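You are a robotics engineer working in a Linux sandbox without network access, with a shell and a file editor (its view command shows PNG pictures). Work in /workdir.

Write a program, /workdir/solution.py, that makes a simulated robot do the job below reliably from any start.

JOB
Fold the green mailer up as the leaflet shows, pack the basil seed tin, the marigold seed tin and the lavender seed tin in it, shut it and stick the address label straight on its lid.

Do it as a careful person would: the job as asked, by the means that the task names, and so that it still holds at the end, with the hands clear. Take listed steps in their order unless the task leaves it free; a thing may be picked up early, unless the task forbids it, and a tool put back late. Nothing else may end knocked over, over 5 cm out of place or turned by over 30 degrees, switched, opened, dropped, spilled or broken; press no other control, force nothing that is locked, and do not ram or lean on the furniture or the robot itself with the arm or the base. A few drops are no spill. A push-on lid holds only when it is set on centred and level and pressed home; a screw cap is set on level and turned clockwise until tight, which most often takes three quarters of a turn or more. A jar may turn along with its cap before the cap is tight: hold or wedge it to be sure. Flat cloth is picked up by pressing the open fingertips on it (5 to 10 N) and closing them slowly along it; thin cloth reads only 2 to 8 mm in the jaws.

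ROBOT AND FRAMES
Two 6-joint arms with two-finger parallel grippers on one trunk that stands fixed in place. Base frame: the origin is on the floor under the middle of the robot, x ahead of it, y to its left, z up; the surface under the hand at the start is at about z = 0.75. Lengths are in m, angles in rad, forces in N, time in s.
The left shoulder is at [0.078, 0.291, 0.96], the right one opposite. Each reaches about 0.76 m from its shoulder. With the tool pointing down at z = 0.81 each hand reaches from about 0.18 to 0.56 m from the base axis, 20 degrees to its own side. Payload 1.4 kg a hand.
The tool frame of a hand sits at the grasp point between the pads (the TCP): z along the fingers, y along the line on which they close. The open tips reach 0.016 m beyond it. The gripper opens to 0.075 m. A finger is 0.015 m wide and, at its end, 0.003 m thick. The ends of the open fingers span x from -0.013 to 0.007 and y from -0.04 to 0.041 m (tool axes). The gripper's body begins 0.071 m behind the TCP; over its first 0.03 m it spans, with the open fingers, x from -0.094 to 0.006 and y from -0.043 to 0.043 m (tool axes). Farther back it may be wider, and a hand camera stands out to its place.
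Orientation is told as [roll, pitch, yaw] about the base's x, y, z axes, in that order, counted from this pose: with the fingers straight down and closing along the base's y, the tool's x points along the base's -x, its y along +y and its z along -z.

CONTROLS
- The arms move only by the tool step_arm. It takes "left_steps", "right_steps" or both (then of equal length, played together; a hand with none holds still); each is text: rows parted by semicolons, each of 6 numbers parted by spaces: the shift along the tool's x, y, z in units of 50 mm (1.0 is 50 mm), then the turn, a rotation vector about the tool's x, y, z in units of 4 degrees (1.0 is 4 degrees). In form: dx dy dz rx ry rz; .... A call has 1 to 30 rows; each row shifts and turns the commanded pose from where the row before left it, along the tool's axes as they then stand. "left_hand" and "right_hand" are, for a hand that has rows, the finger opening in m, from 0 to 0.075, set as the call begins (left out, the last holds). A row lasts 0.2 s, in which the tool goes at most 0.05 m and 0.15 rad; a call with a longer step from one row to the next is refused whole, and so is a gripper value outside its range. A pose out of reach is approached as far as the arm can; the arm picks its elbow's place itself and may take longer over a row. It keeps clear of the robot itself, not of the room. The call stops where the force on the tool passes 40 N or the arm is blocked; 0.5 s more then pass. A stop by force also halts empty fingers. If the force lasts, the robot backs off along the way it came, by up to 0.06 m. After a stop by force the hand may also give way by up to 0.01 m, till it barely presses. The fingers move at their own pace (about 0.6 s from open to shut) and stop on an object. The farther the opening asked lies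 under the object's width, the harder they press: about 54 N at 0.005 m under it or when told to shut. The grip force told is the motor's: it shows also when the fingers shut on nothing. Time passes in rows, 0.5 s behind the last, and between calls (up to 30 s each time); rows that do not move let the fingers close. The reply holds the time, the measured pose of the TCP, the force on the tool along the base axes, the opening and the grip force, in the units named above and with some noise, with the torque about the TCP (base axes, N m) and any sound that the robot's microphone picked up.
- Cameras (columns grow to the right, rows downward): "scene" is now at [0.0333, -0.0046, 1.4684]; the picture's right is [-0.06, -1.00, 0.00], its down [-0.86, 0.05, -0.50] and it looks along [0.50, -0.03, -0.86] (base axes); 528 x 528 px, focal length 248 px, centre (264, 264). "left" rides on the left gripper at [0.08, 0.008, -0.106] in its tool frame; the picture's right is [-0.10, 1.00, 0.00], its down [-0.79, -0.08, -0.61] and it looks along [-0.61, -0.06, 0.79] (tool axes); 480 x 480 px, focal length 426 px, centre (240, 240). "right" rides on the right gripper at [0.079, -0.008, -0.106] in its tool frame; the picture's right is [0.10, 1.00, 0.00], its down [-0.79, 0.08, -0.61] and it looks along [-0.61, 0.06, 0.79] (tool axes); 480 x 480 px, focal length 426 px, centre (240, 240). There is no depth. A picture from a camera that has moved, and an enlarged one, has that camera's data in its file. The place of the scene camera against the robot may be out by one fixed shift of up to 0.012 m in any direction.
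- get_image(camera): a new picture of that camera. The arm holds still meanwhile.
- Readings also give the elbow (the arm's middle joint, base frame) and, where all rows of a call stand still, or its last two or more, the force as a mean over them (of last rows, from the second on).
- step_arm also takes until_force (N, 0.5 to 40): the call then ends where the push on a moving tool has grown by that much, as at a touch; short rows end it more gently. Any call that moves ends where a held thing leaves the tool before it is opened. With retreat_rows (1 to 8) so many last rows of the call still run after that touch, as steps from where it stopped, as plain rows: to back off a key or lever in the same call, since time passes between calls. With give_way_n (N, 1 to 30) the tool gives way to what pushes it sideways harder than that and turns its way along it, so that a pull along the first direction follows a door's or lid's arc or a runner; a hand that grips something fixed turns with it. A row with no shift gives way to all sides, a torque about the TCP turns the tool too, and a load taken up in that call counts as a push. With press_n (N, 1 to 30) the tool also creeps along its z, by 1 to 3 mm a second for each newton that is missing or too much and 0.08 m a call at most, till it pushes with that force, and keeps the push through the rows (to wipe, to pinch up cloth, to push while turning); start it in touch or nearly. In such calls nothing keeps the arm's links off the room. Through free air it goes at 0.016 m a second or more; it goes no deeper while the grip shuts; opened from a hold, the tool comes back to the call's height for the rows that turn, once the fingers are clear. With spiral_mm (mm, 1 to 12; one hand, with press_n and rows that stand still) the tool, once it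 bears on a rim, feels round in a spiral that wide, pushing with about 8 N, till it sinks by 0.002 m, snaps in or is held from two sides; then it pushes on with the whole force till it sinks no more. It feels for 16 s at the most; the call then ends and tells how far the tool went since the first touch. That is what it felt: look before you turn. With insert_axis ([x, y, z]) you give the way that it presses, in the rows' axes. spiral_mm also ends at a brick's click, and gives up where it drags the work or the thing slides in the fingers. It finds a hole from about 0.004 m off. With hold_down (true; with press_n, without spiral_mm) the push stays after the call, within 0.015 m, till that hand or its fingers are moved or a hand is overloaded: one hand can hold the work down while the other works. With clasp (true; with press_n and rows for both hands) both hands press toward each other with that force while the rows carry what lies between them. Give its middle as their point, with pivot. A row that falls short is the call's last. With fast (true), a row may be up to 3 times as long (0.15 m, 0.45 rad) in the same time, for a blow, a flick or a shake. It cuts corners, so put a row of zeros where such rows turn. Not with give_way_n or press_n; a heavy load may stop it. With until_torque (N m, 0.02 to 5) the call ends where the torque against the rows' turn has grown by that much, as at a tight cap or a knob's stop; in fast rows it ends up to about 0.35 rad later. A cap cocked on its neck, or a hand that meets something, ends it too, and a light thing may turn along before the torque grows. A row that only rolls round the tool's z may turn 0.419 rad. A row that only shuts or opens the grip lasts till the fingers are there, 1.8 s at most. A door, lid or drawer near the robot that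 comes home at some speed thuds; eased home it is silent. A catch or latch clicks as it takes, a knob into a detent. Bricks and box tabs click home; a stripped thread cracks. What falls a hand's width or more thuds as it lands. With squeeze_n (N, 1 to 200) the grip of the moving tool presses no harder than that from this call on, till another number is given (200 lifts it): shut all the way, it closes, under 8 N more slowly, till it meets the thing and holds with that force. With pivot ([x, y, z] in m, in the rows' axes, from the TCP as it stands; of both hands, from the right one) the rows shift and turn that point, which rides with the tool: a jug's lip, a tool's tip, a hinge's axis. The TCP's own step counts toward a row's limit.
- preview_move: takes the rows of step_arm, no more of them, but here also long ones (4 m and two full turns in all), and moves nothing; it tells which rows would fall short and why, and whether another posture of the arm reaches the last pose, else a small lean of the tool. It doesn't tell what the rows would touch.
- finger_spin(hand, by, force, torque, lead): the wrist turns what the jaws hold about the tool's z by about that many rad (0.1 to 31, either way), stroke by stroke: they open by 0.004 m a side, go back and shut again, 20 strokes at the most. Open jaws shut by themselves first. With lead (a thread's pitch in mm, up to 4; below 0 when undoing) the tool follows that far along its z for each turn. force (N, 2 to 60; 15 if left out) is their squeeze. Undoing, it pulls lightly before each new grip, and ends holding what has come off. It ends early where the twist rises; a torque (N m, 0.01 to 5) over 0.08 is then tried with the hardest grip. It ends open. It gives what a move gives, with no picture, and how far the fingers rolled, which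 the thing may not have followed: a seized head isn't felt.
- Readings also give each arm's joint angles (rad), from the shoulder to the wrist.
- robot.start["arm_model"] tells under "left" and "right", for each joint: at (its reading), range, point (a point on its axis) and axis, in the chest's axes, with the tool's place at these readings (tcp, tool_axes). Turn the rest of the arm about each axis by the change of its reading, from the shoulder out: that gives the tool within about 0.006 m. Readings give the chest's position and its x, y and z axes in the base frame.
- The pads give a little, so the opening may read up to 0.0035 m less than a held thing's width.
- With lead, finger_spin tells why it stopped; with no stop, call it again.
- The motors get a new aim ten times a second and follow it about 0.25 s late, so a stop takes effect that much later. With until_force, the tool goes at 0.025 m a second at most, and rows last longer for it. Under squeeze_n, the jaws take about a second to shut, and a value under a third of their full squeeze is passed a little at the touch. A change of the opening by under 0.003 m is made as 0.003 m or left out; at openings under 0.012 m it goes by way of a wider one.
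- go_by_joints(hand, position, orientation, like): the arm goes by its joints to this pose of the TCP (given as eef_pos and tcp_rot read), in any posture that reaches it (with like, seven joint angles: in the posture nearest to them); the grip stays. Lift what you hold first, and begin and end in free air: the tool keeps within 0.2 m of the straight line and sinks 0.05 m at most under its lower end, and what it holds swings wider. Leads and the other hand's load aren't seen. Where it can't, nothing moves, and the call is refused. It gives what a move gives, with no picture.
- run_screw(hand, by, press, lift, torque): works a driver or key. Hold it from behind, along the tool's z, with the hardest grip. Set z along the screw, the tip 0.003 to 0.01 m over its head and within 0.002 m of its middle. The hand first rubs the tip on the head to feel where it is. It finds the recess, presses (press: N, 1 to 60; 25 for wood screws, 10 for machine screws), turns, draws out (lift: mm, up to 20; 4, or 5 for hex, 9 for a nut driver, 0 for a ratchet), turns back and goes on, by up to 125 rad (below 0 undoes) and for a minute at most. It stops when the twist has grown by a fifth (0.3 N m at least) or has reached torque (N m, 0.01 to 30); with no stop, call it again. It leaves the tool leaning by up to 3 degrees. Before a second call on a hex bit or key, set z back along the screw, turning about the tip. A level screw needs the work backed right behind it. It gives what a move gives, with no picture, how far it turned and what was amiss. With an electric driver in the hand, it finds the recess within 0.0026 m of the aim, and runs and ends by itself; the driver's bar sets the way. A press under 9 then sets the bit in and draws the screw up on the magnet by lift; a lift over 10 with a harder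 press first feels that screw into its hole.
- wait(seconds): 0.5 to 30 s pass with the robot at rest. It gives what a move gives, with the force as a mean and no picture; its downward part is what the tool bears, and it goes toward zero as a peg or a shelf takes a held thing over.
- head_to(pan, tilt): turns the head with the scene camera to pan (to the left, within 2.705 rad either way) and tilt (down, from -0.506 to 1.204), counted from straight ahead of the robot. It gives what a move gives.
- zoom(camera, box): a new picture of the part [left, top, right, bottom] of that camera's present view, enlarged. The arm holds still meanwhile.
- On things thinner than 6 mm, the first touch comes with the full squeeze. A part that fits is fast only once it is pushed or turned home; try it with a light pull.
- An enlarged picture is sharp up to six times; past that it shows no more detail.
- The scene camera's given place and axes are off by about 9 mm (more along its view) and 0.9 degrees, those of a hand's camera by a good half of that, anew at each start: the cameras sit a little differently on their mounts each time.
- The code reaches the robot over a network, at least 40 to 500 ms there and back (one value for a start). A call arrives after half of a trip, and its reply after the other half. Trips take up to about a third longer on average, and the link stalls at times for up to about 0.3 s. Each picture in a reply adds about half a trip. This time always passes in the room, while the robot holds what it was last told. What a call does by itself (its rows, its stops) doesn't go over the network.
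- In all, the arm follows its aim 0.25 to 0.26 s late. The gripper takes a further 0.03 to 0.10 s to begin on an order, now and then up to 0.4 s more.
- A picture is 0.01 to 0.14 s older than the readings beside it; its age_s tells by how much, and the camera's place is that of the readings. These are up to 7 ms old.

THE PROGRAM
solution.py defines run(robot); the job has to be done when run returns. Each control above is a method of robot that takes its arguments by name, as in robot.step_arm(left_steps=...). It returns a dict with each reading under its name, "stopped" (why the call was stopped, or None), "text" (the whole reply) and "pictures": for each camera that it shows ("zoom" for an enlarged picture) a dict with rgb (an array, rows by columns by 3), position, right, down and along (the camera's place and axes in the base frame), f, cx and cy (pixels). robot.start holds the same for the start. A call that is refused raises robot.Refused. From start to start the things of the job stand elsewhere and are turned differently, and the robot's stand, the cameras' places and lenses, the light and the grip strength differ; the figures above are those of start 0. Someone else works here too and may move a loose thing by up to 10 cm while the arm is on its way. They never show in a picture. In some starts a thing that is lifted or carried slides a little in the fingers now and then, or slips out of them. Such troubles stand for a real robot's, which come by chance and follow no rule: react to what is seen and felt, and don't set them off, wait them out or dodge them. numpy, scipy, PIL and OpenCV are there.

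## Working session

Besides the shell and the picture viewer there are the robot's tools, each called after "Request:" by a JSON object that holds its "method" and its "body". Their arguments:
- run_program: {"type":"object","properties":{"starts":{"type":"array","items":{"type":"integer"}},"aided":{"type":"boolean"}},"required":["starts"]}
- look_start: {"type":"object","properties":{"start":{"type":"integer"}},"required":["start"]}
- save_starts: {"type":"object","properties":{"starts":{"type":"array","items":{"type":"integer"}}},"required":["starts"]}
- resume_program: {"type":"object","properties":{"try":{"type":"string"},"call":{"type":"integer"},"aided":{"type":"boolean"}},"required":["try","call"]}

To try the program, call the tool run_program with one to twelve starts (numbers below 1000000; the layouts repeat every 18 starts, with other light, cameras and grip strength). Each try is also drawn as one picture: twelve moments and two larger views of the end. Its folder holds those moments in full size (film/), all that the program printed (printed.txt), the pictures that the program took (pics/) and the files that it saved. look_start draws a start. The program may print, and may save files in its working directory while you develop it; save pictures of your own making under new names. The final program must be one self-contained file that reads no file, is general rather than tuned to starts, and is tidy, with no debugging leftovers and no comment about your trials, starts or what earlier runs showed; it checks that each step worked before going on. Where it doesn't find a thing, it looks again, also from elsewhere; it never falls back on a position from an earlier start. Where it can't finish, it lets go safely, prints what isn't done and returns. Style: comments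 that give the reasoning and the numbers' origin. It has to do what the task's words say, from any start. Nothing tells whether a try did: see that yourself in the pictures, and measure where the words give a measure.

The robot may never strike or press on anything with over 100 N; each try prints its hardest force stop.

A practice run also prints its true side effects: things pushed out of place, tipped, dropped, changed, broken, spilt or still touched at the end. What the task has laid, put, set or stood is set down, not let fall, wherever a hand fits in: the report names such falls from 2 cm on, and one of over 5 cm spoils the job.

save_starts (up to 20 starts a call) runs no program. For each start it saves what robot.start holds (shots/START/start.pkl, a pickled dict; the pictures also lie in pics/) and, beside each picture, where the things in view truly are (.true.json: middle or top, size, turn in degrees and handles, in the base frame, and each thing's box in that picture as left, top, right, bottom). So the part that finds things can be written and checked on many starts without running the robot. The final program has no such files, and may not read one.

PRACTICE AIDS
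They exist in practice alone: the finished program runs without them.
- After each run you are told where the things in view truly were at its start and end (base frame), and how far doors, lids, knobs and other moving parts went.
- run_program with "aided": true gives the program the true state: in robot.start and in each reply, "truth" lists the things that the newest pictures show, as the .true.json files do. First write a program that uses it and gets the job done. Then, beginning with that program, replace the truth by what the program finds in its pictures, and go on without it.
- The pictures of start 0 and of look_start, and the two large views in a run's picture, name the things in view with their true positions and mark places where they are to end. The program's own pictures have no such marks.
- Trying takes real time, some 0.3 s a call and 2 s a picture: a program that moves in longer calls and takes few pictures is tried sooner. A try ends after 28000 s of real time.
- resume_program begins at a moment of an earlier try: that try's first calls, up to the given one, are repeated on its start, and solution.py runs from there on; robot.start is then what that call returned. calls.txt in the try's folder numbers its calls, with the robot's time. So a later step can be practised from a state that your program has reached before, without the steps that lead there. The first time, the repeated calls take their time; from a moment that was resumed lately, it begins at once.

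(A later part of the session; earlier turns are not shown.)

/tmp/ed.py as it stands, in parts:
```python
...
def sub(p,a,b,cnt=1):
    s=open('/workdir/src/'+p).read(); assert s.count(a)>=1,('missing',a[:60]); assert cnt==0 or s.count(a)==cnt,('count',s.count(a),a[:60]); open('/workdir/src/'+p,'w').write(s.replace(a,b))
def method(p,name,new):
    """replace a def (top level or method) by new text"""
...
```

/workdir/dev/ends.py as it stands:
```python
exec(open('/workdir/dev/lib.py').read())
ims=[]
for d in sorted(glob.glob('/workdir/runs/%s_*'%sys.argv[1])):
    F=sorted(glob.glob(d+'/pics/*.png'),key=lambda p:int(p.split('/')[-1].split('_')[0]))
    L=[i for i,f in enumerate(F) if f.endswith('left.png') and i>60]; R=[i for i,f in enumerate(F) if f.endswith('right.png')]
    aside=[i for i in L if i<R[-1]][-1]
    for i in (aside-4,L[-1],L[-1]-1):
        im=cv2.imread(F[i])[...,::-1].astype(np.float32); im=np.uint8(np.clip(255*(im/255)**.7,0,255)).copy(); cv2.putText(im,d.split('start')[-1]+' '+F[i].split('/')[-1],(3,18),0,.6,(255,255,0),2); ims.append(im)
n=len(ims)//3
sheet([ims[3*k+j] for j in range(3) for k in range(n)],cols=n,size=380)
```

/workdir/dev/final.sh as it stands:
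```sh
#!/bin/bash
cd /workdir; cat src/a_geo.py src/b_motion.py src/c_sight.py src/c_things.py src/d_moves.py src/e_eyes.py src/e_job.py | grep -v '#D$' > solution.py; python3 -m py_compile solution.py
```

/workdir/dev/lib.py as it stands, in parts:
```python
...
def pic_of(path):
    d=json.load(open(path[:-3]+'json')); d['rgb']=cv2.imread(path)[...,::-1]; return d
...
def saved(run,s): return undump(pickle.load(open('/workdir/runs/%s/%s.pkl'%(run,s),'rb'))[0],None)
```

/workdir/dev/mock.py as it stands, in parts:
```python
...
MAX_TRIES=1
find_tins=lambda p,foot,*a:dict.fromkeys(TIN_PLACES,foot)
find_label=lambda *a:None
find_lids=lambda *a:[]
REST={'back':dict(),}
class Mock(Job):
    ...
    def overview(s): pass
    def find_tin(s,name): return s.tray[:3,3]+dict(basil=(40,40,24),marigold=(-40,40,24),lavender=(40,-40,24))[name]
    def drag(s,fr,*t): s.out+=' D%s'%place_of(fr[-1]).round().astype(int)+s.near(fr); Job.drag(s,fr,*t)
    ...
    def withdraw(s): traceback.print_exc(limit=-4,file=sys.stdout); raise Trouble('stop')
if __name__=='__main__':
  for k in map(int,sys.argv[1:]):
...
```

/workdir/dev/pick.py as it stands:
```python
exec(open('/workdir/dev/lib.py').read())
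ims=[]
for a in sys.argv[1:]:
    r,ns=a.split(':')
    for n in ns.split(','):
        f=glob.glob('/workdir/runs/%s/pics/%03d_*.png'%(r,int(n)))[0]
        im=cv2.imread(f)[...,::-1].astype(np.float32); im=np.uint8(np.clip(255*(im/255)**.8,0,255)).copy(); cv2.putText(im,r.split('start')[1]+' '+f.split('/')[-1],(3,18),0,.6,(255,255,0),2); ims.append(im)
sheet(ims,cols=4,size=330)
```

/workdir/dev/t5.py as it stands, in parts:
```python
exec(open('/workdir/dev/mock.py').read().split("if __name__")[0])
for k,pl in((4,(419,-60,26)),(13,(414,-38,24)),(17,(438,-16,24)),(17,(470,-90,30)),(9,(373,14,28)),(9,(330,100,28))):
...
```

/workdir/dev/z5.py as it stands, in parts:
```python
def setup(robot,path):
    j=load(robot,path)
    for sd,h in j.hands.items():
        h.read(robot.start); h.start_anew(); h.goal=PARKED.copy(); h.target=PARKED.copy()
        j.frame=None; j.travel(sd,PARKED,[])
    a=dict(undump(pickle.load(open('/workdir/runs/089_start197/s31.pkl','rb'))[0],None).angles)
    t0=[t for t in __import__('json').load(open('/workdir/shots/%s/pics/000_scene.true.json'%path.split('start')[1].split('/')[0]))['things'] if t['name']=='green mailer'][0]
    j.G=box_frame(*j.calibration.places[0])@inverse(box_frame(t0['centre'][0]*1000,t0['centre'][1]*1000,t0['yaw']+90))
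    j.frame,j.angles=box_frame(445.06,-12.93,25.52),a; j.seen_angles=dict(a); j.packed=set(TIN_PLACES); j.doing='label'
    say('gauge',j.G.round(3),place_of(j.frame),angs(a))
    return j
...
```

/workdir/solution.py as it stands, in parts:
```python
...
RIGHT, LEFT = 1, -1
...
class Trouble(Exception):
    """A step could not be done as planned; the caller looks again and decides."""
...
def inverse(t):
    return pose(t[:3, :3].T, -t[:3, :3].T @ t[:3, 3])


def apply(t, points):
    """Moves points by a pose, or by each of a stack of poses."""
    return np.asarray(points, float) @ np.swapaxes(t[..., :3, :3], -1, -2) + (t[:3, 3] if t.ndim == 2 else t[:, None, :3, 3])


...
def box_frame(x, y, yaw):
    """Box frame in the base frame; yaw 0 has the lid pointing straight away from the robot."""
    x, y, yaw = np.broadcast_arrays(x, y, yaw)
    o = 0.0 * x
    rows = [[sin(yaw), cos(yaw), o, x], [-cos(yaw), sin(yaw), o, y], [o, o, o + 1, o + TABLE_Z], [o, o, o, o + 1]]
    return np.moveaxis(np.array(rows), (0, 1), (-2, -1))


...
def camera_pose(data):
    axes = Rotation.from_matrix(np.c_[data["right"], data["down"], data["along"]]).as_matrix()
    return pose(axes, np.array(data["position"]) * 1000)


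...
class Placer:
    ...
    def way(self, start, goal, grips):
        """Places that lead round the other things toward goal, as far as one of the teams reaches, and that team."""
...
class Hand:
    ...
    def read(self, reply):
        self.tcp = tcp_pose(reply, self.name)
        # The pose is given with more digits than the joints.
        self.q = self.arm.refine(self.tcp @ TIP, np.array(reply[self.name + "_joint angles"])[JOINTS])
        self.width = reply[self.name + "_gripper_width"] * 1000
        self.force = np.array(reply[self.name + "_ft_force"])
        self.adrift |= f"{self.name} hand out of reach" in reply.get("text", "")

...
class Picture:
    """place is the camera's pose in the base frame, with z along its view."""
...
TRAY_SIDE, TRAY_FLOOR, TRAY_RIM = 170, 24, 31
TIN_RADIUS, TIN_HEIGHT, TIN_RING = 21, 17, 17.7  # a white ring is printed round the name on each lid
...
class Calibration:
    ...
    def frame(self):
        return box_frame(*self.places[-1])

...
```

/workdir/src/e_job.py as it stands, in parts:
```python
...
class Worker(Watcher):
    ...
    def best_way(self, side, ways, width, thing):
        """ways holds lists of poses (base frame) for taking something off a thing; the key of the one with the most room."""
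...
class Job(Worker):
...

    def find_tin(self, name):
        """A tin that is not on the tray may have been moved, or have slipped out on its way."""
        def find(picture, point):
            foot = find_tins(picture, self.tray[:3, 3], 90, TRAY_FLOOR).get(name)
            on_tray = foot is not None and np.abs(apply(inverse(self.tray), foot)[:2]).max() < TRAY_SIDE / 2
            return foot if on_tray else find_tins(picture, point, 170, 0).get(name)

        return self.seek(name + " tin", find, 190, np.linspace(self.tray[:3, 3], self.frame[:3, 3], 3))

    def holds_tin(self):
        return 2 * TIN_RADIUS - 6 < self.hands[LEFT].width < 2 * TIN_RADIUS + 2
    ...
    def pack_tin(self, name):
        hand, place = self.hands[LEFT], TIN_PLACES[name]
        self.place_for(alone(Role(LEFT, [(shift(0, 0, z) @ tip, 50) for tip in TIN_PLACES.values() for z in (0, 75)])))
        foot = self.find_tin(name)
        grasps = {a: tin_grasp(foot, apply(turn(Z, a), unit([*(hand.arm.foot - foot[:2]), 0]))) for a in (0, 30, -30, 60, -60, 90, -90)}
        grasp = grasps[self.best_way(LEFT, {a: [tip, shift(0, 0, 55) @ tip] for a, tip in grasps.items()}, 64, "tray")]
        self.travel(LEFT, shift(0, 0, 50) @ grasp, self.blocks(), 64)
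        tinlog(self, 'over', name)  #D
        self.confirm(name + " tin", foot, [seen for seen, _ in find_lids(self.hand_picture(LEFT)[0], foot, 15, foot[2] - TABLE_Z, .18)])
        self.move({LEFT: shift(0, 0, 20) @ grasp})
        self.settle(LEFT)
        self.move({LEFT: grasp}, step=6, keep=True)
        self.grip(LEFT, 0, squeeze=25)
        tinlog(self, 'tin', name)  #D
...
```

Request:
{"method": "run_program", "body": {"starts": [1014,1015,1018,1025]}}

```text
start 1014: the program ran to its end; ended at 2884 s after 1273 calls; force stops 0; side effects: none; picture: runs/103_start1014/film.png
truly, at the start (base frame, m): green mailer middle [0.444, -0.03, 0.751], turned -80.0 degrees; basil seed tin middle [0.47, 0.289, 0.782], turned -90.0 degrees; green mailer inside top [0.448, -0.029, 0.752], turned -80.0 degrees; marigold seed tin middle [0.47, 0.213, 0.782], turned -90.0 degrees; lavender seed tin middle [0.546, 0.29, 0.782], turned -90.0 degrees; green mailer front wall middle [0.367, -0.043, 0.751], turned to 0.0 degrees (shut 90.0, open 0.0); green mailer right front ear middle [0.387, -0.148, 0.751], turned to -0.0 degrees (shut 90.0, open 0.0); green mailer left front ear middle [0.349, 0.062, 0.751], turned to -0.0 degrees (shut 90.0, open 0.0); green mailer right outer wall middle [0.463, -0.139, 0.751], turned to -0.0 degrees (shut 90.0, open 0.0); green mailer left outer wall middle [0.424, 0.08, 0.751], turned to -0.0 degrees (shut 90.0, open 0.0); green mailer right wall top middle [0.468, -0.166, 0.751], turned to 0.0 degrees (shut 90.0, open 0.0); green mailer left wall top middle [0.419, 0.106, 0.751], turned to 0.0 degrees (shut 90.0, open 0.0); green mailer right inner wall middle [0.472, -0.192, 0.751], turned to 0.0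 degrees (shut 90.0, open 0.0); green mailer left inner wall middle [0.415, 0.133, 0.751], turned to 0.0 degrees (shut 90.0, open 0.0); green mailer back wall middle [0.521, -0.016, 0.751], turned to -0.0 degrees (shut 90.0, open 0.0); green mailer right back ear middle [0.538, -0.121, 0.751], turned to 0.0 degrees (shut 90.0, open 0.0)
truly, at the end (base frame, m): green mailer middle [0.426, 0.039, 0.751], turned -65.0 degrees; address label middle [0.437, 0.019, 0.8], turned -65.0 degrees; label feeder middle [0.56, -0.42, 0.787], turned -90.0 degrees; seed tin tray middle [0.508, 0.251, 0.765], turned -90.0 degrees; green mailer left wall top middle [0.391, 0.115, 0.801], turned to 95.3 degrees (shut 90.0, open 0.0); green mailer left outer wall middle [0.39, 0.117, 0.776], turned to 89.5 degrees (shut 90.0, open 0.0); green mailer left front ear middle [0.363, 0.102, 0.775], turned to 89.5 degrees (shut 90.0, open 0.0); green mailer left inner wall middle [0.392, 0.112, 0.776], turned to 84.4 degrees (shut 90.0, open 0.0); green mailer left lid wing middle [0.393, 0.108, 0.78], turned to 92.2 degrees (shut 90.0, open 0.0)
truly, parts that move: green mailer front wall turns from 90 (shut) to 0 (open) degrees: 0 at the start, 0 to 142.5 on the way, 89.3 at the end; green mailer right front ear turns from 90 (shut) to 0 (open) degrees: -0 at the start, -10 to 148.9 on the way, 89.5 at the end; green mailer left front ear turns from 90 (shut) to 0 (open) degrees: -0 at the start, -10 to 152.4 on the way, 89.5 at the end; green mailer right outer wall turns from 90 (shut) to 0 (open) degrees: -0 at the start, -0.1 to 90.8 on the way, 89.5 at the end; green mailer left outer wall turns from 90 (shut) to 0 (open) degrees: -0 at the start, -0.1 to 90.6 on the way, 89.5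 at the end; green mailer right wall top turns from 90 (shut) to 0 (open) degrees: 0 at the start, -1.2 to 95.9 on the way, 95.4 at the end; green mailer left wall top turns from 90 (shut) to 0 (open) degrees: 0 at the start, -0.8 to 96.1 on the way, 95.3 at the end; green mailer right inner wall turns from 90 (shut) to 0 (open) degrees: 0 at the start, -0.2 to 149.8 on the way, 84.6 at the end
While trying to pack the lavender tin: the lavender tin is not seen where it was

start 1015: the program ran to its end; ended at 2286 s after 1152 calls; force stops 0; side effects: none; picture: runs/103_start1015/film.png
truly, at the start (base frame, m): green mailer middle [0.462, -0.082, 0.751], turned -119.0 degrees; basil seed tin middle [0.453, 0.309, 0.782], turned -87.0 degrees; green mailer inside top [0.465, -0.084, 0.752], turned -119.0 degrees; marigold seed tin middle [0.457, 0.233, 0.782], turned -87.0 degrees; lavender seed tin middle [0.529, 0.313, 0.782], turned -87.0 degrees; address label middle [0.524, -0.37, 0.825], turned -90.0 degrees; green mailer right front ear middle [0.343, -0.138, 0.751], turned to -0.0 degrees (shut 90.0, open 0.0); green mailer front wall middle [0.394, -0.044, 0.751], turned to 0.0 degrees (shut 90.0, open 0.0); green mailer right outer wall middle [0.408, -0.179, 0.751], turned to -0.0 degrees (shut 90.0, open 0.0); green mailer right wall top middle [0.395, -0.203, 0.751], turned to 0.0 degrees (shut 90.0, open 0.0); green mailer right inner wall middle [0.382, -0.226, 0.751], turned to 0.0 degrees (shut 90.0, open 0.0); green mailer right back ear middle [0.477, -0.213, 0.751], turned to 0.0 degrees (shut 90.0, open 0.0); green mailer left front ear middle [0.447, 0.048, 0.751], turned to -0.0 degrees (shut 90.0, open 0.0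); green mailer back wall middle [0.531, -0.12, 0.751], turned to -0.0 degrees (shut 90.0, open 0.0); green mailer left outer wall middle [0.516, 0.015, 0.751], turned to -0.0 degrees (shut 90.0, open 0.0); green mailer left wall top middle [0.529, 0.039, 0.751], turned to 0.0 degrees (shut 90.0, open 0.0)
truly, at the end (base frame, m): green mailer middle [0.408, 0.03, 0.751], turned -66.0 degrees; address label middle [0.419, 0.007, 0.8], turned -65.0 degrees; seed tin tray middle [0.493, 0.273, 0.765], turned -87.0 degrees; label feeder middle [0.56, -0.37, 0.787], turned -90.0 degrees; grey mouse scroll wheel middle [0.467, -0.776, 0.777], turned to 0.0 degrees (shut 0.0, open 360.0)
truly, parts that move: green mailer right front ear turns from 90 (shut) to 0 (open) degrees: -0 at the start, -14.1 to 147.6 on the way, 89.5 at the end; green mailer front wall turns from 90 (shut) to 0 (open) degrees: 0 at the start, 0 to 144.5 on the way, 89.4 at the end; green mailer right outer wall turns from 90 (shut) to 0 (open) degrees: -0 at the start, -0.1 to 90.7 on the way, 89.5 at the end; green mailer right wall top turns from 90 (shut) to 0 (open) degrees: 0 at the start, -0.7 to 96 on the way, 95.4 at the end; green mailer right inner wall turns from 90 (shut) to 0 (open) degrees: 0 at the start, 0 to 150.9 on the way, 84.4 at the end; green mailer right back ear turns from 90 (shut) to 0 (open) degrees: 0 at the start, -27.7 to 151.6 on the way, 89.5 at the end; green mailer left front ear turns from 90 (shut) to 0 (open) degrees: -0 at the start, -14.1 to 150.6 on the way, 89.5 at the end; green mailer back wall turns from 90 (shut) to 0 (open) degrees: -0 at the start, -0 to 149.4 on the way, 91.1 at the end

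start 1018: the program ran to its end; ended at 2522 s after 1132 calls; force stops 1, the hardest at 40 N; side effects: none; picture: runs/103_start1018/film.png
truly, at the start (base frame, m): green mailer middle [0.382, 0.058, 0.751], turned -116.0 degrees; basil seed tin middle [0.402, 0.38, 0.782], turned -88.0 degrees; green mailer inside top [0.385, 0.056, 0.752], turned -116.0 degrees; marigold seed tin middle [0.405, 0.304, 0.782], turned -88.0 degrees; lavender seed tin middle [0.478, 0.383, 0.782], turned -88.0 degrees; address label middle [0.474, -0.32, 0.825], turned -90.0 degrees; green mailer right front ear middle [0.265, -0.003, 0.751], turned to -0.0 degrees (shut 90.0, open 0.0); green mailer right wall top middle [0.32, -0.066, 0.751], turned to 0.0 degrees (shut 90.0, open 0.0); green mailer right outer wall middle [0.332, -0.041, 0.751], turned to -0.0 degrees (shut 90.0, open 0.0); green mailer right inner wall middle [0.308, -0.09, 0.751], turned to 0.0 degrees (shut 90.0, open 0.0); green mailer right back ear middle [0.403, -0.072, 0.751], turned to 0.0 degrees (shut 90.0, open 0.0); seed tin tray middle [0.442, 0.344, 0.765], turned -88.0 degrees; green mailer front wall middle [0.312, 0.093, 0.751], turned to 0.0 degrees (shut 90.0, open 0.0); tomato seed tin middle [0.481, 0.307, 0.782], turned -88.0 degrees; green mailer left front ear middle [0.36, 0.188, 0.751], turned to -0.0 degrees (shut 90.0, open 0.0); green mailer back wall middle [0.452, 0.023, 0.751], turned to -0.0 degrees (shut 90.0, open 0.0)
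truly, at the end (base frame, m): green mailer middle [0.377, 0.009, 0.751], turned -62.0 degrees; address label middle [0.388, -0.009, 0.8], turned -62.0 degrees; seed tin tray middle [0.442, 0.344, 0.765], turned -88.0 degrees; tomato seed tin middle [0.481, 0.307, 0.782], turned -88.0 degrees; label feeder middle [0.51, -0.32, 0.787], turned -90.0 degrees; grey mouse middle [0.4, -0.75, 0.769], turned 145.0 degrees; calculator zero key middle [0.566, -0.544, 0.766], slid to -0.0 (shut 0.0, open 0.002); calculator point key middle [0.566, -0.568, 0.766], slid to -0.0 (shut 0.0, open 0.002); calculator equals key middle [0.566, -0.592, 0.766], slid to -0.0 (shut 0.0, open 0.002); calculator one key middle [0.587, -0.544, 0.766], slid to -0.0 (shut 0.0, open 0.002); green mailer left wall top middle [0.338, 0.083, 0.801], turned to 95.2 degrees (shut 90.0, open 0.0); calculator two key middle [0.587, -0.568, 0.766], slid to -0.0 (shut 0.0, open 0.002)
truly, parts that move: green mailer right front ear turns from 90 (shut) to 0 (open) degrees: -0 at the start, -24.8 to 150.9 on the way, 89.5 at the end; green mailer right wall top turns from 90 (shut) to 0 (open) degrees: 0 at the start, -1.2 to 95.9 on the way, 95.2 at the end; green mailer right outer wall turns from 90 (shut) to 0 (open) degrees: -0 at the start, -0.1 to 90.6 on the way, 89.5 at the end; green mailer right inner wall turns from 90 (shut) to 0 (open) degrees: 0 at the start, -0.3 to 151.5 on the way, 84.5 at the end; green mailer right back ear turns from 90 (shut) to 0 (open) degrees: 0 at the start, -0.9 to 154.3 on the way, 89.5 at the end; green mailer front wall turns from 90 (shut) to 0 (open) degrees: 0 at the start, 0 to 147.8 on the way, 89.3 at the end; green mailer left front ear turns from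 90 (shut) to 0 (open) degrees: -0 at the start, -24.8 to 153.6 on the way, 89.5 at the end; green mailer back wall turns from 90 (shut) to 0 (open) degrees: -0 at the start, -0 to 143.7 on the way, 91.2 at the end

start 1025: the program ran to its end; ended at 2658 s after 1230 calls; force stops 1, the hardest at 40 N; side effects: none; picture: runs/103_start1025/film.png
truly, at the start (base frame, m): green mailer middle [0.482, -0.14, 0.751], turned -115.0 degrees; basil seed tin middle [0.507, 0.204, 0.782], turned -86.0 degrees; green mailer inside top [0.486, -0.142, 0.752], turned -115.0 degrees; marigold seed tin middle [0.512, 0.128, 0.782], turned -86.0 degrees; lavender seed tin middle [0.583, 0.21, 0.782], turned -86.0 degrees; green mailer right front ear middle [0.367, -0.204, 0.751], turned to -0.0 degrees (shut 90.0, open 0.0); green mailer front wall middle [0.412, -0.107, 0.751], turned to 0.0 degrees (shut 90.0, open 0.0); green mailer right outer wall middle [0.435, -0.241, 0.751], turned to -0.0 degrees (shut 90.0, open 0.0); green mailer right wall top middle [0.423, -0.265, 0.751], turned to 0.0 degrees (shut 90.0, open 0.0); green mailer right inner wall middle [0.412, -0.29, 0.751], turned to 0.0 degrees (shut 90.0, open 0.0); green mailer left front ear middle [0.459, -0.011, 0.751], turned to -0.0 degrees (shut 90.0, open 0.0); green mailer right back ear middle [0.506, -0.27, 0.751], turned to 0.0 degrees (shut 90.0, open 0.0); green mailer left outer wall middle [0.53, -0.04, 0.751], turned to -0.0 degrees (shut 90.0, open 0.0); green mailer back wall middle [0.553, -0.174, 0.751], turned to -0.0 degrees (shut 90.0, open 0.0); green mailer left wall top middle [0.542, -0.015, 0.751], turned to 0.0 degrees (shut 90.0, open 0.0); green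 mailer left inner wall middle [0.553, 0.009, 0.751], turned to 0.0 degrees (shut 90.0, open 0.0)
truly, at the end (base frame, m): address label middle [0.453, -0.035, 0.8], turned -64.0 degrees; label feeder middle [0.61, -0.47, 0.787], turned -90.0 degrees
truly, parts that move: green mailer right front ear turns from 90 (shut) to 0 (open) degrees: -0 at the start, -20.2 to 150.6 on the way, 89.5 at the end; green mailer front wall turns from 90 (shut) to 0 (open) degrees: 0 at the start, 0 to 146.2 on the way, 89.2 at the end; green mailer right outer wall turns from 90 (shut) to 0 (open) degrees: -0 at the start, -0.1 to 90.6 on the way, 89.5 at the end; green mailer right wall top turns from 90 (shut) to 0 (open) degrees: 0 at the start, -1.2 to 96 on the way, 95.5 at the end; green mailer right inner wall turns from 90 (shut) to 0 (open) degrees: 0 at the start, -0.1 to 148.6 on the way, 84.4 at the end; green mailer left front ear turns from 90 (shut) to 0 (open) degrees: -0 at the start, -20.2 to 152.8 on the way, 89.5 at the end; green mailer right back ear turns from 90 (shut) to 0 (open) degrees: 0 at the start, -18.2 to 152.4 on the way, 89.5 at the end; green mailer left outer wall turns from 90 (shut) to 0 (open) degrees: -0 at the start, -0.4 to 90.6 on the way, 89.5 at the end
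While trying to pack the lavender tin: the tin is not in the jaws
```

```bash
cd /workdir; python3 dev/ends.py 103; ls runs/103_start1025/pics | grep png | sort -n | tail -44 | head -28 | tr '\n' ' '; echo;  ls runs/103_start1014/pics | grep png | sort -n | tail -44 | head -28 | tr '\n' ' '
```

```text
1026_zoom.png 1028_zoom.png 1056_zoom.png 1057_zoom.png 1059_zoom.png 1074_zoom.png 1075_zoom.png 1076_zoom.png 1078_left.png 1087_zoom.png 1096_zoom.png 1097_zoom.png 1098_zoom.png 1100_left.png 1109_zoom.png 1119_zoom.png 1120_zoom.png 1121_zoom.png 1124_left.png 1135_zoom.png 1140_zoom.png 1141_zoom.png 1142_zoom.png 1144_left.png 1153_zoom.png 1162_zoom.png 1163_zoom.png 1166_zoom.png 
1085_zoom.png 1086_zoom.png 1089_zoom.png 1101_zoom.png 1102_zoom.png 1104_zoom.png 1136_zoom.png 1137_zoom.png 1138_zoom.png 1140_left.png 1147_zoom.png 1156_zoom.png 1157_zoom.png 1158_zoom.png 1160_left.png 1167_zoom.png 1176_zoom.png 1177_zoom.png 1178_zoom.png 1180_left.png 1185_zoom.png 1186_zoom.png 1187_zoom.png 1189_left.png 1197_zoom.png 1207_zoom.png 1208_zoom.png 1210_zoom.png 
```

View /workdir/view/a.png

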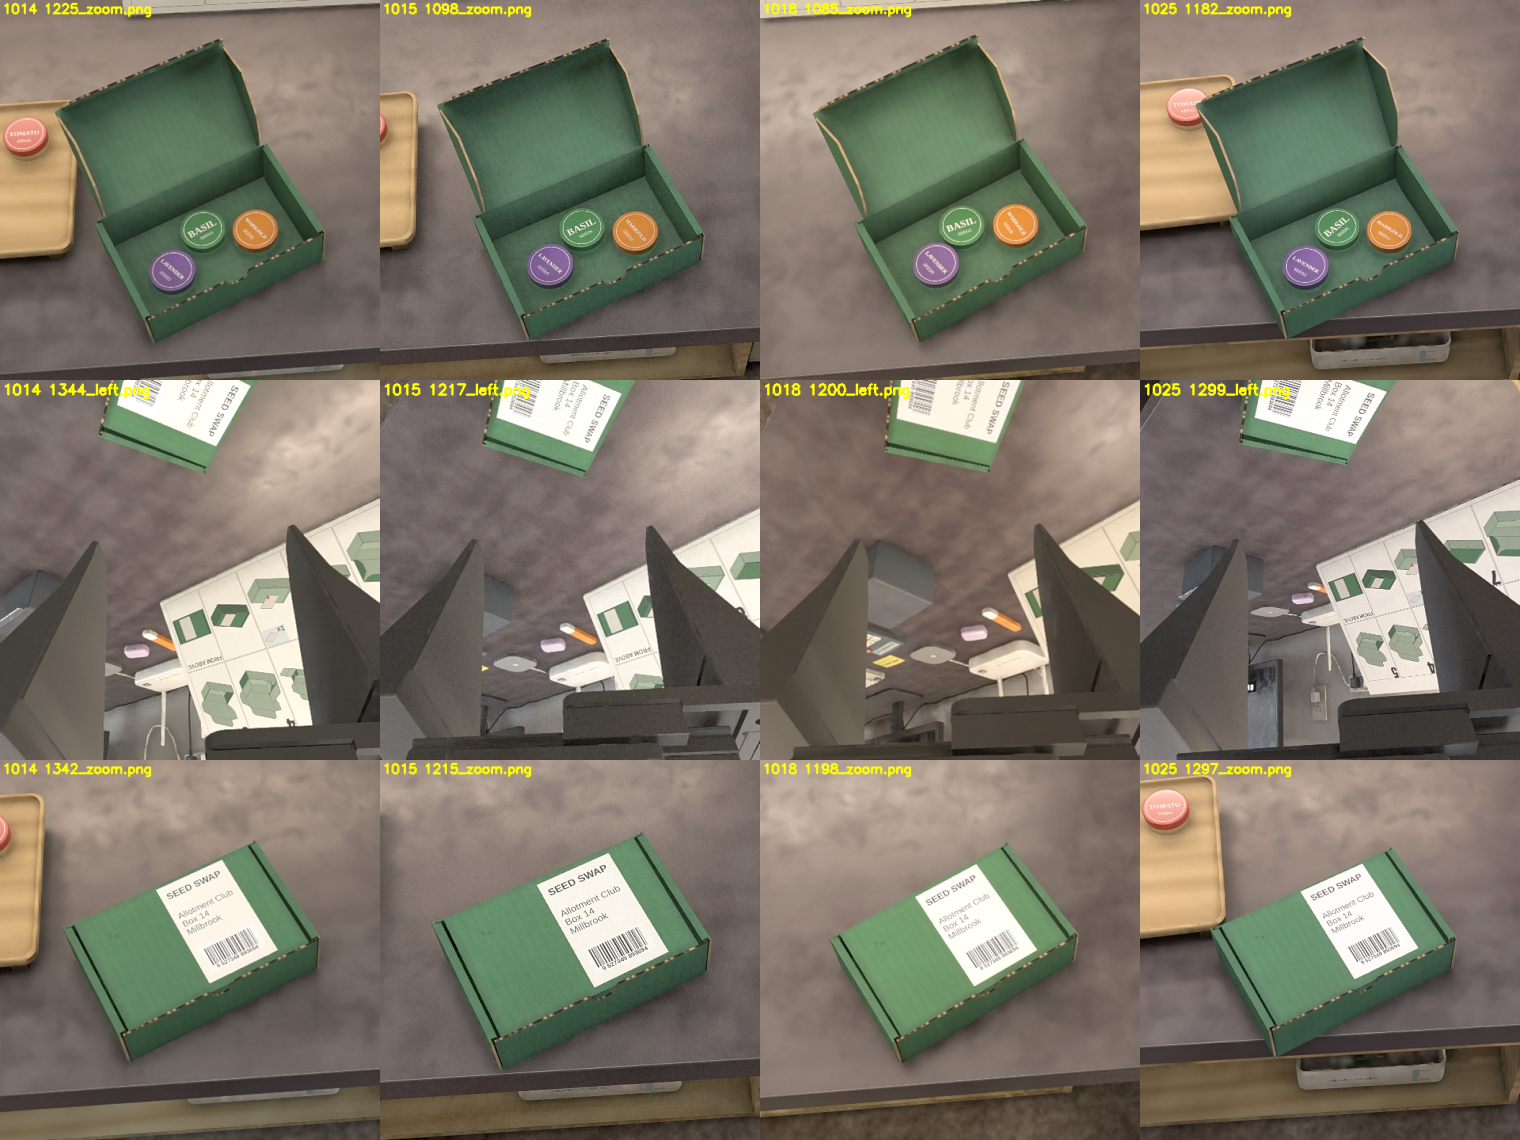

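```bash
cd /workdir; python3 dev/pick.py 103_start1025:1121,1124,1135,1142 103_start1014:1178,1180,1187,1189
```

```text
(no output)
```

View /workdir/view/a.png

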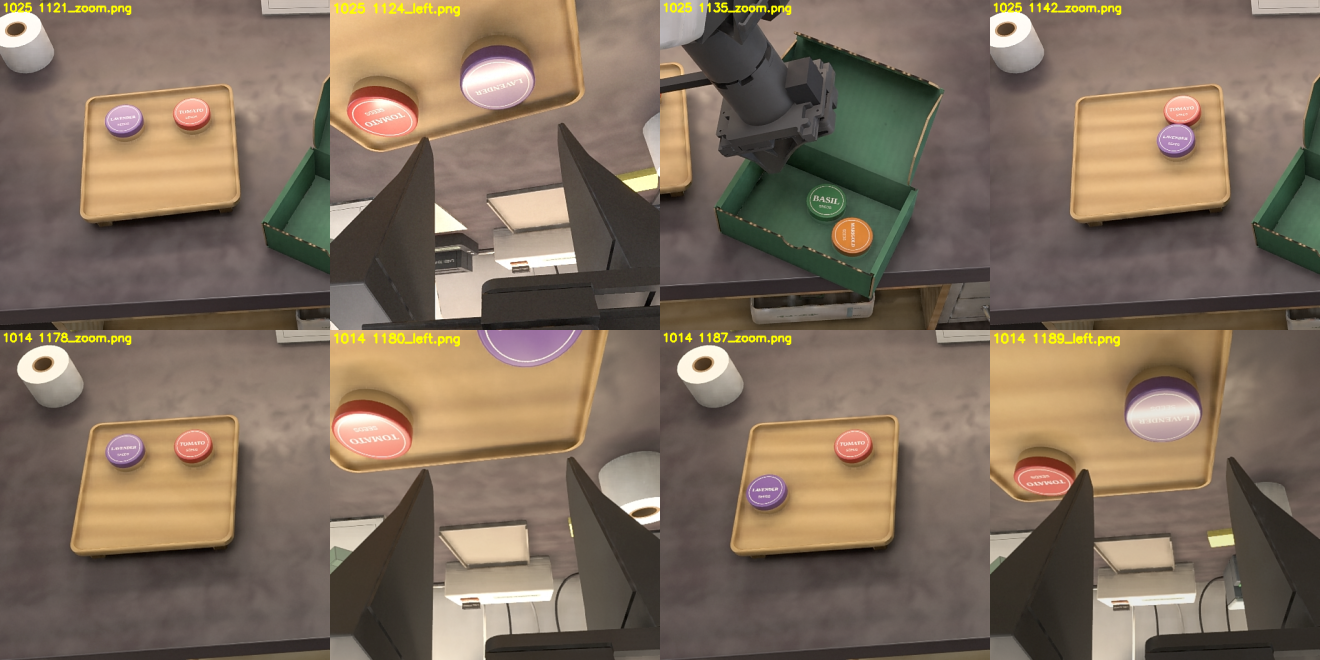

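```bash
cd /workdir; cat > /tmp/e6.py <<'E'
exec(open('/workdir/dev/ed.py').read())
method('e_job.py','find_tin','''    def find_tin(self, name):
        """Its foot, and those of the tins near it. If it is not on the tray, it may have been moved, or have slipped out on its way."""
        def find(picture, point):
            tins = find_tins(picture, self.tray[:3, 3], 90, TRAY_FLOOR)
            if name not in tins or np.abs(apply(inverse(self.tray), tins[name])[:2]).max() > TRAY_SIDE / 2:
                tins = find_tins(picture, point, 170, 0)
            return (tins.pop(name), tins.values()) if name in tins else None

        return self.seek(name + " tin", find, 190, np.linspace(self.tray[:3, 3], self.frame[:3, 3], 3))
''')
sub('e_job.py','''        foot = self.find_tin(name)
''','''        foot, others = self.find_tin(name)
''',1)
sub('e_job.py','''        grasp = grasps[self.best_way(LEFT''','''        # The open fingertips are 35 to either side and reach 9 round that; they must not come down on another tin.
        grasps = {a: tip for a, tip in grasps.items()
                  if all(np.linalg.norm(apply(tip, (0, y, 0)) - other) > TIN_RADIUS + 9 for y in (-35, 35) for other in others)} or grasps
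        grasp = grasps[self.best_way(LEFT''',1)
s=open('/workdir/dev/mock.py').read(); s=s.replace("lavender=(40,-40,24))[name]","lavender=(40,-40,24))[name],[]"); open('/workdir/dev/mock.py','w').write(s)
E
python3 /tmp/e6.py; dev/final.sh; python3 dev/lint.py; diff dev/final_v3.txt solution.py; cat > /tmp/m3.py <<'E'
import sys; sys.argv=sys.argv[:1]
src=open('/workdir/dev/mock.py').read().split("if __name__")[0]
src=src.replace("find_tins=lambda","_a=lambda").replace("find_lids=lambda","_b=lambda"); exec(src)
a=dict(saved('089_start197','s27').angles); print(saved('089_start197','s27').doing)
_bw=Job.best_way; _fl=find_lids
find_lids=lambda p,*a:[] if p==1 else _fl(p,*a)
def bw(s,side,ways,*r): k=_bw(s,side,ways,*r); print(list(ways),'->',k,end=' '); return k
Mock.best_way=bw; Mock.find_tin=Job.find_tin
for run,n,name in(('103_start1025',1076,'basil'),('103_start1025',1098,'marigold'),('103_start1025',1121,'lavender'),('103_start1025',1142,'lavender'),('103_start1025',1142,'basil')):
    d=pic_of('/workdir/runs/%s/pics/%d_zoom.png'%(run,n)); P=Picture(d,camera_pose(d))
    def seek(s,what,find,half,points):
        r=find(P,points[0])
        if r is None: raise Trouble('not seen')
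        return r
    Mock.seek=seek
    j=Mock(17); j.angles=dict(a); j.frame=box_frame(433,-44,-32); j.doing='pack'
    try: j.pack_tin(name); print(name,j.packed)
    except Trouble as e: print(name,e)
E
cd /tmp; OMP_NUM_THREADS=1 python3 /tmp/m3.py
```

```text
unused globals set()
unused methods set()
unused attrs set()
2536 lines, longest 156
2244c2244
<         """A tin that is not on the tray may have been moved, or have slipped out on its way."""
---
>         """Its foot, and those of the tins near it. If it is not on the tray, it may have been moved, or have slipped out on its way."""
2246,2248c2246,2249
<             foot = find_tins(picture, self.tray[:3, 3], 90, TRAY_FLOOR).get(name)
<             on_tray = foot is not None and np.abs(apply(inverse(self.tray), foot)[:2]).max() < TRAY_SIDE / 2
<             return foot if on_tray else find_tins(picture, point, 170, 0).get(name)
---
>             tins = find_tins(picture, self.tray[:3, 3], 90, TRAY_FLOOR)
>             if name not in tins or np.abs(apply(inverse(self.tray), tins[name])[:2]).max() > TRAY_SIDE / 2:
>                 tins = find_tins(picture, point, 170, 0)
>             return (tins.pop(name), tins.values()) if name in tins else None
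2265c2266
<         foot = self.find_tin(name)
---
>         foot, others = self.find_tin(name)
2266a2268,2270
>         # The open fingertips are 35 to either side and reach 9 round that; they must not come down on another tin.
>         grasps = {a: tip for a, tip in grasps.items()
>                   if all(np.linalg.norm(apply(tip, (0, y, 0)) - other) > TIN_RADIUS + 9 for y in (-35, 35) for other in others)} or grasps
pack the marigold tin
[0, 30, -30, 60, -60, 90, -90] -> 0 basil {'basil'}
[0, 30, -30, 60, -60, 90, -90] -> 0 marigold {'marigold'}
[0, 30, -30, 60, -60, 90, -90] -> 0 lavender {'lavender'}
[0, 30, -30] -> 0 lavender {'lavender'}
basil not seen
```

```bash
cd /workdir; cp solution.py dev/final_v4.txt; rm -rf src_ctx12; cp -r src src_ctx12; df -h /workdir | tail -1
```

```text
/dev/vda        252G  4.7G   77G   6% /
```

Request:
{"method": "run_program", "body": {"starts": [1002,1004,1006,2027]}}

```text
start 1002: the program ran to its end; ended at 2422 s after 1184 calls; force stops 0; side effects: none; picture: runs/104_start1002/film.png
truly, at the start (base frame, m): green mailer middle [0.434, -0.145, 0.751], turned -120.0 degrees; basil seed tin middle [0.475, 0.274, 0.782], turned -94.0 degrees; green mailer inside top [0.438, -0.147, 0.752], turned -120.0 degrees; marigold seed tin middle [0.47, 0.199, 0.782], turned -94.0 degrees; lavender seed tin middle [0.551, 0.27, 0.782], turned -94.0 degrees; address label middle [0.524, -0.47, 0.825], turned -90.0 degrees; green mailer right front ear middle [0.315, -0.199, 0.751], turned to -0.0 degrees (shut 90.0, open 0.0); green mailer front wall middle [0.366, -0.106, 0.751], turned to 0.0 degrees (shut 90.0, open 0.0); green mailer right outer wall middle [0.379, -0.241, 0.751], turned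 to -0.0 degrees (shut 90.0, open 0.0); green mailer right wall top middle [0.366, -0.265, 0.751], turned to 0.0 degrees (shut 90.0, open 0.0); green mailer right inner wall middle [0.353, -0.288, 0.751], turned to 0.0 degrees (shut 90.0, open 0.0); green mailer left front ear middle [0.42, -0.014, 0.751], turned to -0.0 degrees (shut 90.0, open 0.0); green mailer right back ear middle [0.448, -0.275, 0.751], turned to 0.0 degrees (shut 90.0, open 0.0); green mailer back wall middle [0.503, -0.184, 0.751], turned to -0.0 degrees (shut 90.0, open 0.0); green mailer left outer wall middle [0.489, -0.048, 0.751], turned to -0.0 degrees (shut 90.0, open 0.0); green mailer left wall top middle [0.503, -0.024, 0.751], turned to 0.0 degrees (shut 90.0, open 0.0)
truly, at the end (base frame, m): green mailer middle [0.429, 0.032, 0.751], turned -67.0 degrees; address label middle [0.442, 0.017, 0.8], turned -67.0 degrees; label feeder middle [0.56, -0.47, 0.787], turned -90.0 degrees; seed tin tray middle [0.511, 0.234, 0.765], turned -94.0 degrees; green mailer left wall top middle [0.395, 0.109, 0.801], turned to 95.2 degrees (shut 90.0, open 0.0)
truly, parts that move: green mailer right front ear turns from 90 (shut) to 0 (open) degrees: -0 at the start, -24.4 to 150.7 on the way, 89.5 at the end; green mailer front wall turns from 90 (shut) to 0 (open) degrees: 0 at the start, 0 to 147.7 on the way, 89.3 at the end; green mailer right outer wall turns from 90 (shut) to 0 (open) degrees: -0 at the start, -0.1 to 90.6 on the way, 89.5 at the end; green mailer right wall top turns from 90 (shut) to 0 (open) degrees: 0 at the start, -1.2 to 95.9 on the way, 95.4 at the end; green mailer right inner wall turns from 90 (shut) to 0 (open) degrees: 0 at the start, 0 to 150 on the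 way, 84.6 at the end; green mailer left front ear turns from 90 (shut) to 0 (open) degrees: -0 at the start, -24.4 to 150.4 on the way, 89.5 at the end; green mailer right back ear turns from 90 (shut) to 0 (open) degrees: 0 at the start, -20 to 154 on the way, 89.5 at the end; green mailer back wall turns from 90 (shut) to 0 (open) degrees: -0 at the start, -0 to 146.2 on the way, 91.2 at the end

start 1004: the program ran to its end; ended at 2338 s after 1140 calls; force stops 0; side effects: none; picture: runs/104_start1004/film.png
truly, at the start (base frame, m): green mailer middle [0.353, -0.132, 0.751], turned -80.0 degrees; basil seed tin middle [0.35, 0.236, 0.782], turned -88.0 degrees; green mailer inside top [0.357, -0.131, 0.752], turned -80.0 degrees; marigold seed tin middle [0.352, 0.16, 0.782], turned -88.0 degrees; lavender seed tin middle [0.425, 0.238, 0.782], turned -88.0 degrees; address label middle [0.424, -0.47, 0.825], turned -90.0 degrees; green mailer front wall middle [0.276, -0.146, 0.751], turned to 0.0 degrees (shut 90.0, open 0.0); green mailer left inner wall middle [0.323, 0.031, 0.751], turned to 0.0 degrees (shut 90.0, open 0.0); green mailer left wall top middle [0.328, 0.004, 0.751], turned to 0.0 degrees (shut 90.0, open 0.0); green mailer left front ear middle [0.258, -0.041, 0.751], turned to -0.0 degrees (shut 90.0, open 0.0); green mailer left outer wall middle [0.333, -0.023, 0.751], turned to -0.0 degrees (shut 90.0, open 0.0); green mailer right front ear middle [0.296, -0.251, 0.751], turned to -0.0 degrees (shut 90.0, open 0.0); green mailer back wall middle [0.43, -0.118, 0.751], turned to -0.0 degrees (shut 90.0, open 0.0); green mailer right outer wall middle [0.373, -0.241, 0.751], turned to -0.0 degrees (shut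 90.0, open 0.0); tomato seed tin middle [0.428, 0.163, 0.782], turned -88.0 degrees; seed tin tray middle [0.389, 0.199, 0.765], turned -88.0 degrees
truly, at the end (base frame, m): address label middle [0.453, -0.016, 0.8], turned -65.0 degrees; label feeder middle [0.46, -0.47, 0.787], turned -90.0 degrees; seed tin tray middle [0.389, 0.199, 0.765], turned -88.0 degrees; tomato seed tin middle [0.428, 0.163, 0.782], turned -88.0 degrees; label roll middle [0.575, 0.35, 0.772], turned 180.0 degrees; laminating pouch middle [0.575, 0.52, 0.751], turned -92.0 degrees; calculator zero key middle [0.516, -0.694, 0.766], slid to -0.0 (shut 0.0, open 0.002)
truly, parts that move: green mailer front wall turns from 90 (shut) to 0 (open) degrees: 0 at the start, 0 to 146.9 on the way, 89.2 at the end; green mailer left inner wall turns from 90 (shut) to 0 (open) degrees: 0 at the start, 0 to 145.1 on the way, 87.7 at the end; green mailer left wall top turns from 90 (shut) to 0 (open) degrees: 0 at the start, -0.7 to 92.8 on the way, 91.6 at the end; green mailer left front ear turns from 90 (shut) to 0 (open) degrees: -0 at the start, -22 to 148.3 on the way, 89.5 at the end; green mailer left outer wall turns from 90 (shut) to 0 (open) degrees: -0 at the start, -0.3 to 90.7 on the way, 89.5 at the end; green mailer right front ear turns from 90 (shut) to 0 (open) degrees: -0 at the start, -22 to 155.1 on the way, 89.5 at the end; green mailer back wall turns from 90 (shut) to 0 (open) degrees: -0 at the start, -0 to 147.9 on the way, 91.3 at the end; green mailer right outer wall turns from 90 (shut) to 0 (open) degrees: -0 at the start, -0.1 to 90.6 on the way, 89.5 at the end

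start 1006: the program ran to its end; ended at 2536 s after 1228 calls; force stops 0; side effects: none; picture: runs/104_start1006/film.png
truly, at the start (base frame, m): green mailer middle [0.442, -0.103, 0.751], turned -85.0 degrees; basil seed tin middle [0.479, 0.248, 0.782], turned -92.0 degrees; green mailer inside top [0.446, -0.103, 0.752], turned -85.0 degrees; marigold seed tin middle [0.476, 0.172, 0.782], turned -92.0 degrees; lavender seed tin middle [0.555, 0.245, 0.782], turned -92.0 degrees; address label middle [0.513, -0.475, 0.825], turned -90.0 degrees; green mailer front wall middle [0.364, -0.109, 0.751], turned to 0.0 degrees (shut 90.0, open 0.0); green mailer right front ear middle [0.374, -0.215, 0.751], turned to -0.0 degrees (shut 90.0, open 0.0); green mailer left front ear middle [0.357, -0.003, 0.751], turned to -0.0 degrees (shut 90.0, open 0.0); green mailer right outer wall middle [0.451, -0.213, 0.751], turned to -0.0 degrees (shut 90.0, open 0.0); green mailer right wall top middle [0.453, -0.241, 0.751], turned to 0.0 degrees (shut 90.0, open 0.0); green mailer right inner wall middle [0.455, -0.267, 0.751], turned to 0.0 degrees (shut 90.0, open 0.0); green mailer left outer wall middle [0.433, 0.008, 0.751], turned to -0.0 degrees (shut 90.0, open 0.0); green mailer left wall top middle [0.431, 0.035, 0.751], turned to 0.0 degrees (shut 90.0, open 0.0); green mailer back wall middle [0.52, -0.097, 0.751], turned to -0.0 degrees (shut 90.0, open 0.0); green mailer right back ear middle [0.527, -0.203, 0.751], turned to 0.0 degrees (shut 90.0, open 0.0)
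truly, at the end (base frame, m): green mailer middle [0.436, 0.011, 0.751], turned -65.0 degrees; address label middle [0.447, -0.006, 0.8], turned -64.0 degrees; label feeder middle [0.548, -0.475, 0.787], turned -90.0 degrees
truly, parts that move: green mailer front wall turns from 90 (shut) to 0 (open) degrees: 0 at the start, 0 to 143 on the way, 89.2 at the end; green mailer right front ear turns from 90 (shut) to 0 (open) degrees: -0 at the start, -11 to 149.5 on the way, 89.5 at the end; green mailer left front ear turns from 90 (shut) to 0 (open) degrees: -0 at the start, -11 to 150.7 on the way, 89.5 at the end; green mailer right outer wall turns from 90 (shut) to 0 (open) degrees: -0 at the start, -0.1 to 90.6 on the way, 89.5 at the end; green mailer right wall top turns from 90 (shut) to 0 (open) degrees: 0 at the start, -1.2 to 90.9 on the way, 89.9 at the end; green mailer right inner wall turns from 90 (shut) to 0 (open) degrees: 0 at the start, 0 to 150.2 on the way, 89.6 at the end; green mailer left outer wall turns from 90 (shut) to 0 (open) degrees: -0 at the start, -0.1 to 90.6 on the way, 89.5 at the end; green mailer left wall top turns from 90 (shut) to 0 (open) degrees: 0 at the start, -0.9 to 96 on the way, 95.2 at the end
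While trying to fold up the back wall: the jaws did not get hold of the lid

start 2027: the program ran to its end; ended at 2755 s after 1188 calls; force stops 0; side effects: none; picture: runs/104_start2027/film.png
truly, at the start (base frame, m): green mailer middle [0.358, 0.045, 0.751], turned -72.0 degrees; basil seed tin middle [0.364, 0.418, 0.782], turned -90.0 degrees; green mailer inside top [0.362, 0.046, 0.752], turned -72.0 degrees; marigold seed tin middle [0.364, 0.342, 0.782], turned -90.0 degrees; lavender seed tin middle [0.44, 0.418, 0.782], turned -90.0 degrees; address label middle [0.424, -0.32, 0.825], turned -90.0 degrees; green mailer right front ear middle [0.319, -0.08, 0.751], turned to -0.0 degrees (shut 90.0, open 0.0); green mailer left inner wall middle [0.306, 0.202, 0.751], turned to 0.0 degrees (shut 90.0, open 0.0); green mailer front wall middle [0.284, 0.02, 0.751], turned to 0.0 degrees (shut 90.0, open 0.0); green mailer left wall top middle [0.315, 0.176, 0.751], turned to 0.0 degrees (shut 90.0, open 0.0); green mailer left outer wall middle [0.323, 0.15, 0.751], turned to -0.0 degrees (shut 90.0, open 0.0); tomato seed tin middle [0.44, 0.342, 0.782], turned -90.0 degrees; green mailer right outer wall middle [0.393, -0.06, 0.751], turned to -0.0 degrees (shut 90.0, open 0.0); green mailer left back ear middle [0.398, 0.17, 0.751], turned to 0.0 degrees (shut 90.0, open 0.0); seed tin tray middle [0.402, 0.38, 0.765], turned -90.0 degrees; green mailer right wall top middle [0.402, -0.086, 0.751], turned to 0.0 degrees (shut 90.0, open 0.0)
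truly, at the end (base frame, m): green mailer middle [0.388, 0.014, 0.751], turned -63.0 degrees; address label middle [0.396, -0.009, 0.8], turned -63.0 degrees; seed tin tray middle [0.402, 0.38, 0.765], turned -90.0 degrees; tomato seed tin middle [0.44, 0.342, 0.782], turned -90.0 degrees; label feeder middle [0.46, -0.32, 0.787], turned -90.0 degrees; grey mouse scroll wheel middle [0.367, -0.726, 0.777], turned to 0.0 degrees (shut 0.0, open 360.0); calculator zero key middle [0.516, -0.544, 0.766], slid to -0.0 (shut 0.0, open 0.002); calculator point key middle [0.516, -0.568, 0.766], slid to -0.0 (shut 0.0, open 0.002); grey mouse middle [0.35, -0.75, 0.769], turned 145.0 degrees; calculator equals key middle [0.516, -0.592, 0.766], slid to -0.0 (shut 0.0, open 0.002); calculator one key middle [0.537, -0.544, 0.766], slid to -0.0 (shut 0.0, open 0.002); calculator plus key middle [0.516, -0.616, 0.766], slid to -0.0 (shut 0.0, open 0.002); calculator two key middle [0.537, -0.568, 0.766], slid to -0.0 (shut 0.0, open 0.002); calculator three key middle [0.537, -0.592, 0.766], slid to -0.0 (shut 0.0, open 0.002); calculator four key middle [0.558, -0.544, 0.766], slid to -0.0 (shut 0.0, open 0.002); calculator minus key middle [0.537, -0.616, 0.766], slid to -0.0 (shut 0.0, open 0.002)
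truly, parts that move: green mailer right front ear turns from 90 (shut) to 0 (open) degrees: -0 at the start, -23.1 to 148.1 on the way, 89.5 at the end; green mailer left inner wall turns from 90 (shut) to 0 (open) degrees: 0 at the start, -0.1 to 147.5 on the way, 87.5 at the end; green mailer front wall turns from 90 (shut) to 0 (open) degrees: 0 at the start, 0 to 147.2 on the way, 89.3 at the end; green mailer left wall top turns from 90 (shut) to 0 (open) degrees: 0 at the start, -1.2 to 93 on the way, 91.9 at the end; green mailer left outer wall turns from 90 (shut) to 0 (open) degrees: -0 at the start, -0.1 to 90.7 on the way, 89.5 at the end; green mailer right outer wall turns from 90 (shut) to 0 (open) degrees: -0 at the start, -0.1 to 90.6 on the way, 89.5 at the end; green mailer left back ear turns from 90 (shut) to 0 (open) degrees: 0 at the start, -17.2 to 157.4 on the way, 89.5 at the end; green mailer right wall top turns from 90 (shut) to 0 (open) degrees: 0 at the start, -1.3 to 96.2 on the way, 95.5 at the end
```

```bash
cd /workdir; python3 dev/ends.py 104
```

```text
(no output)
```

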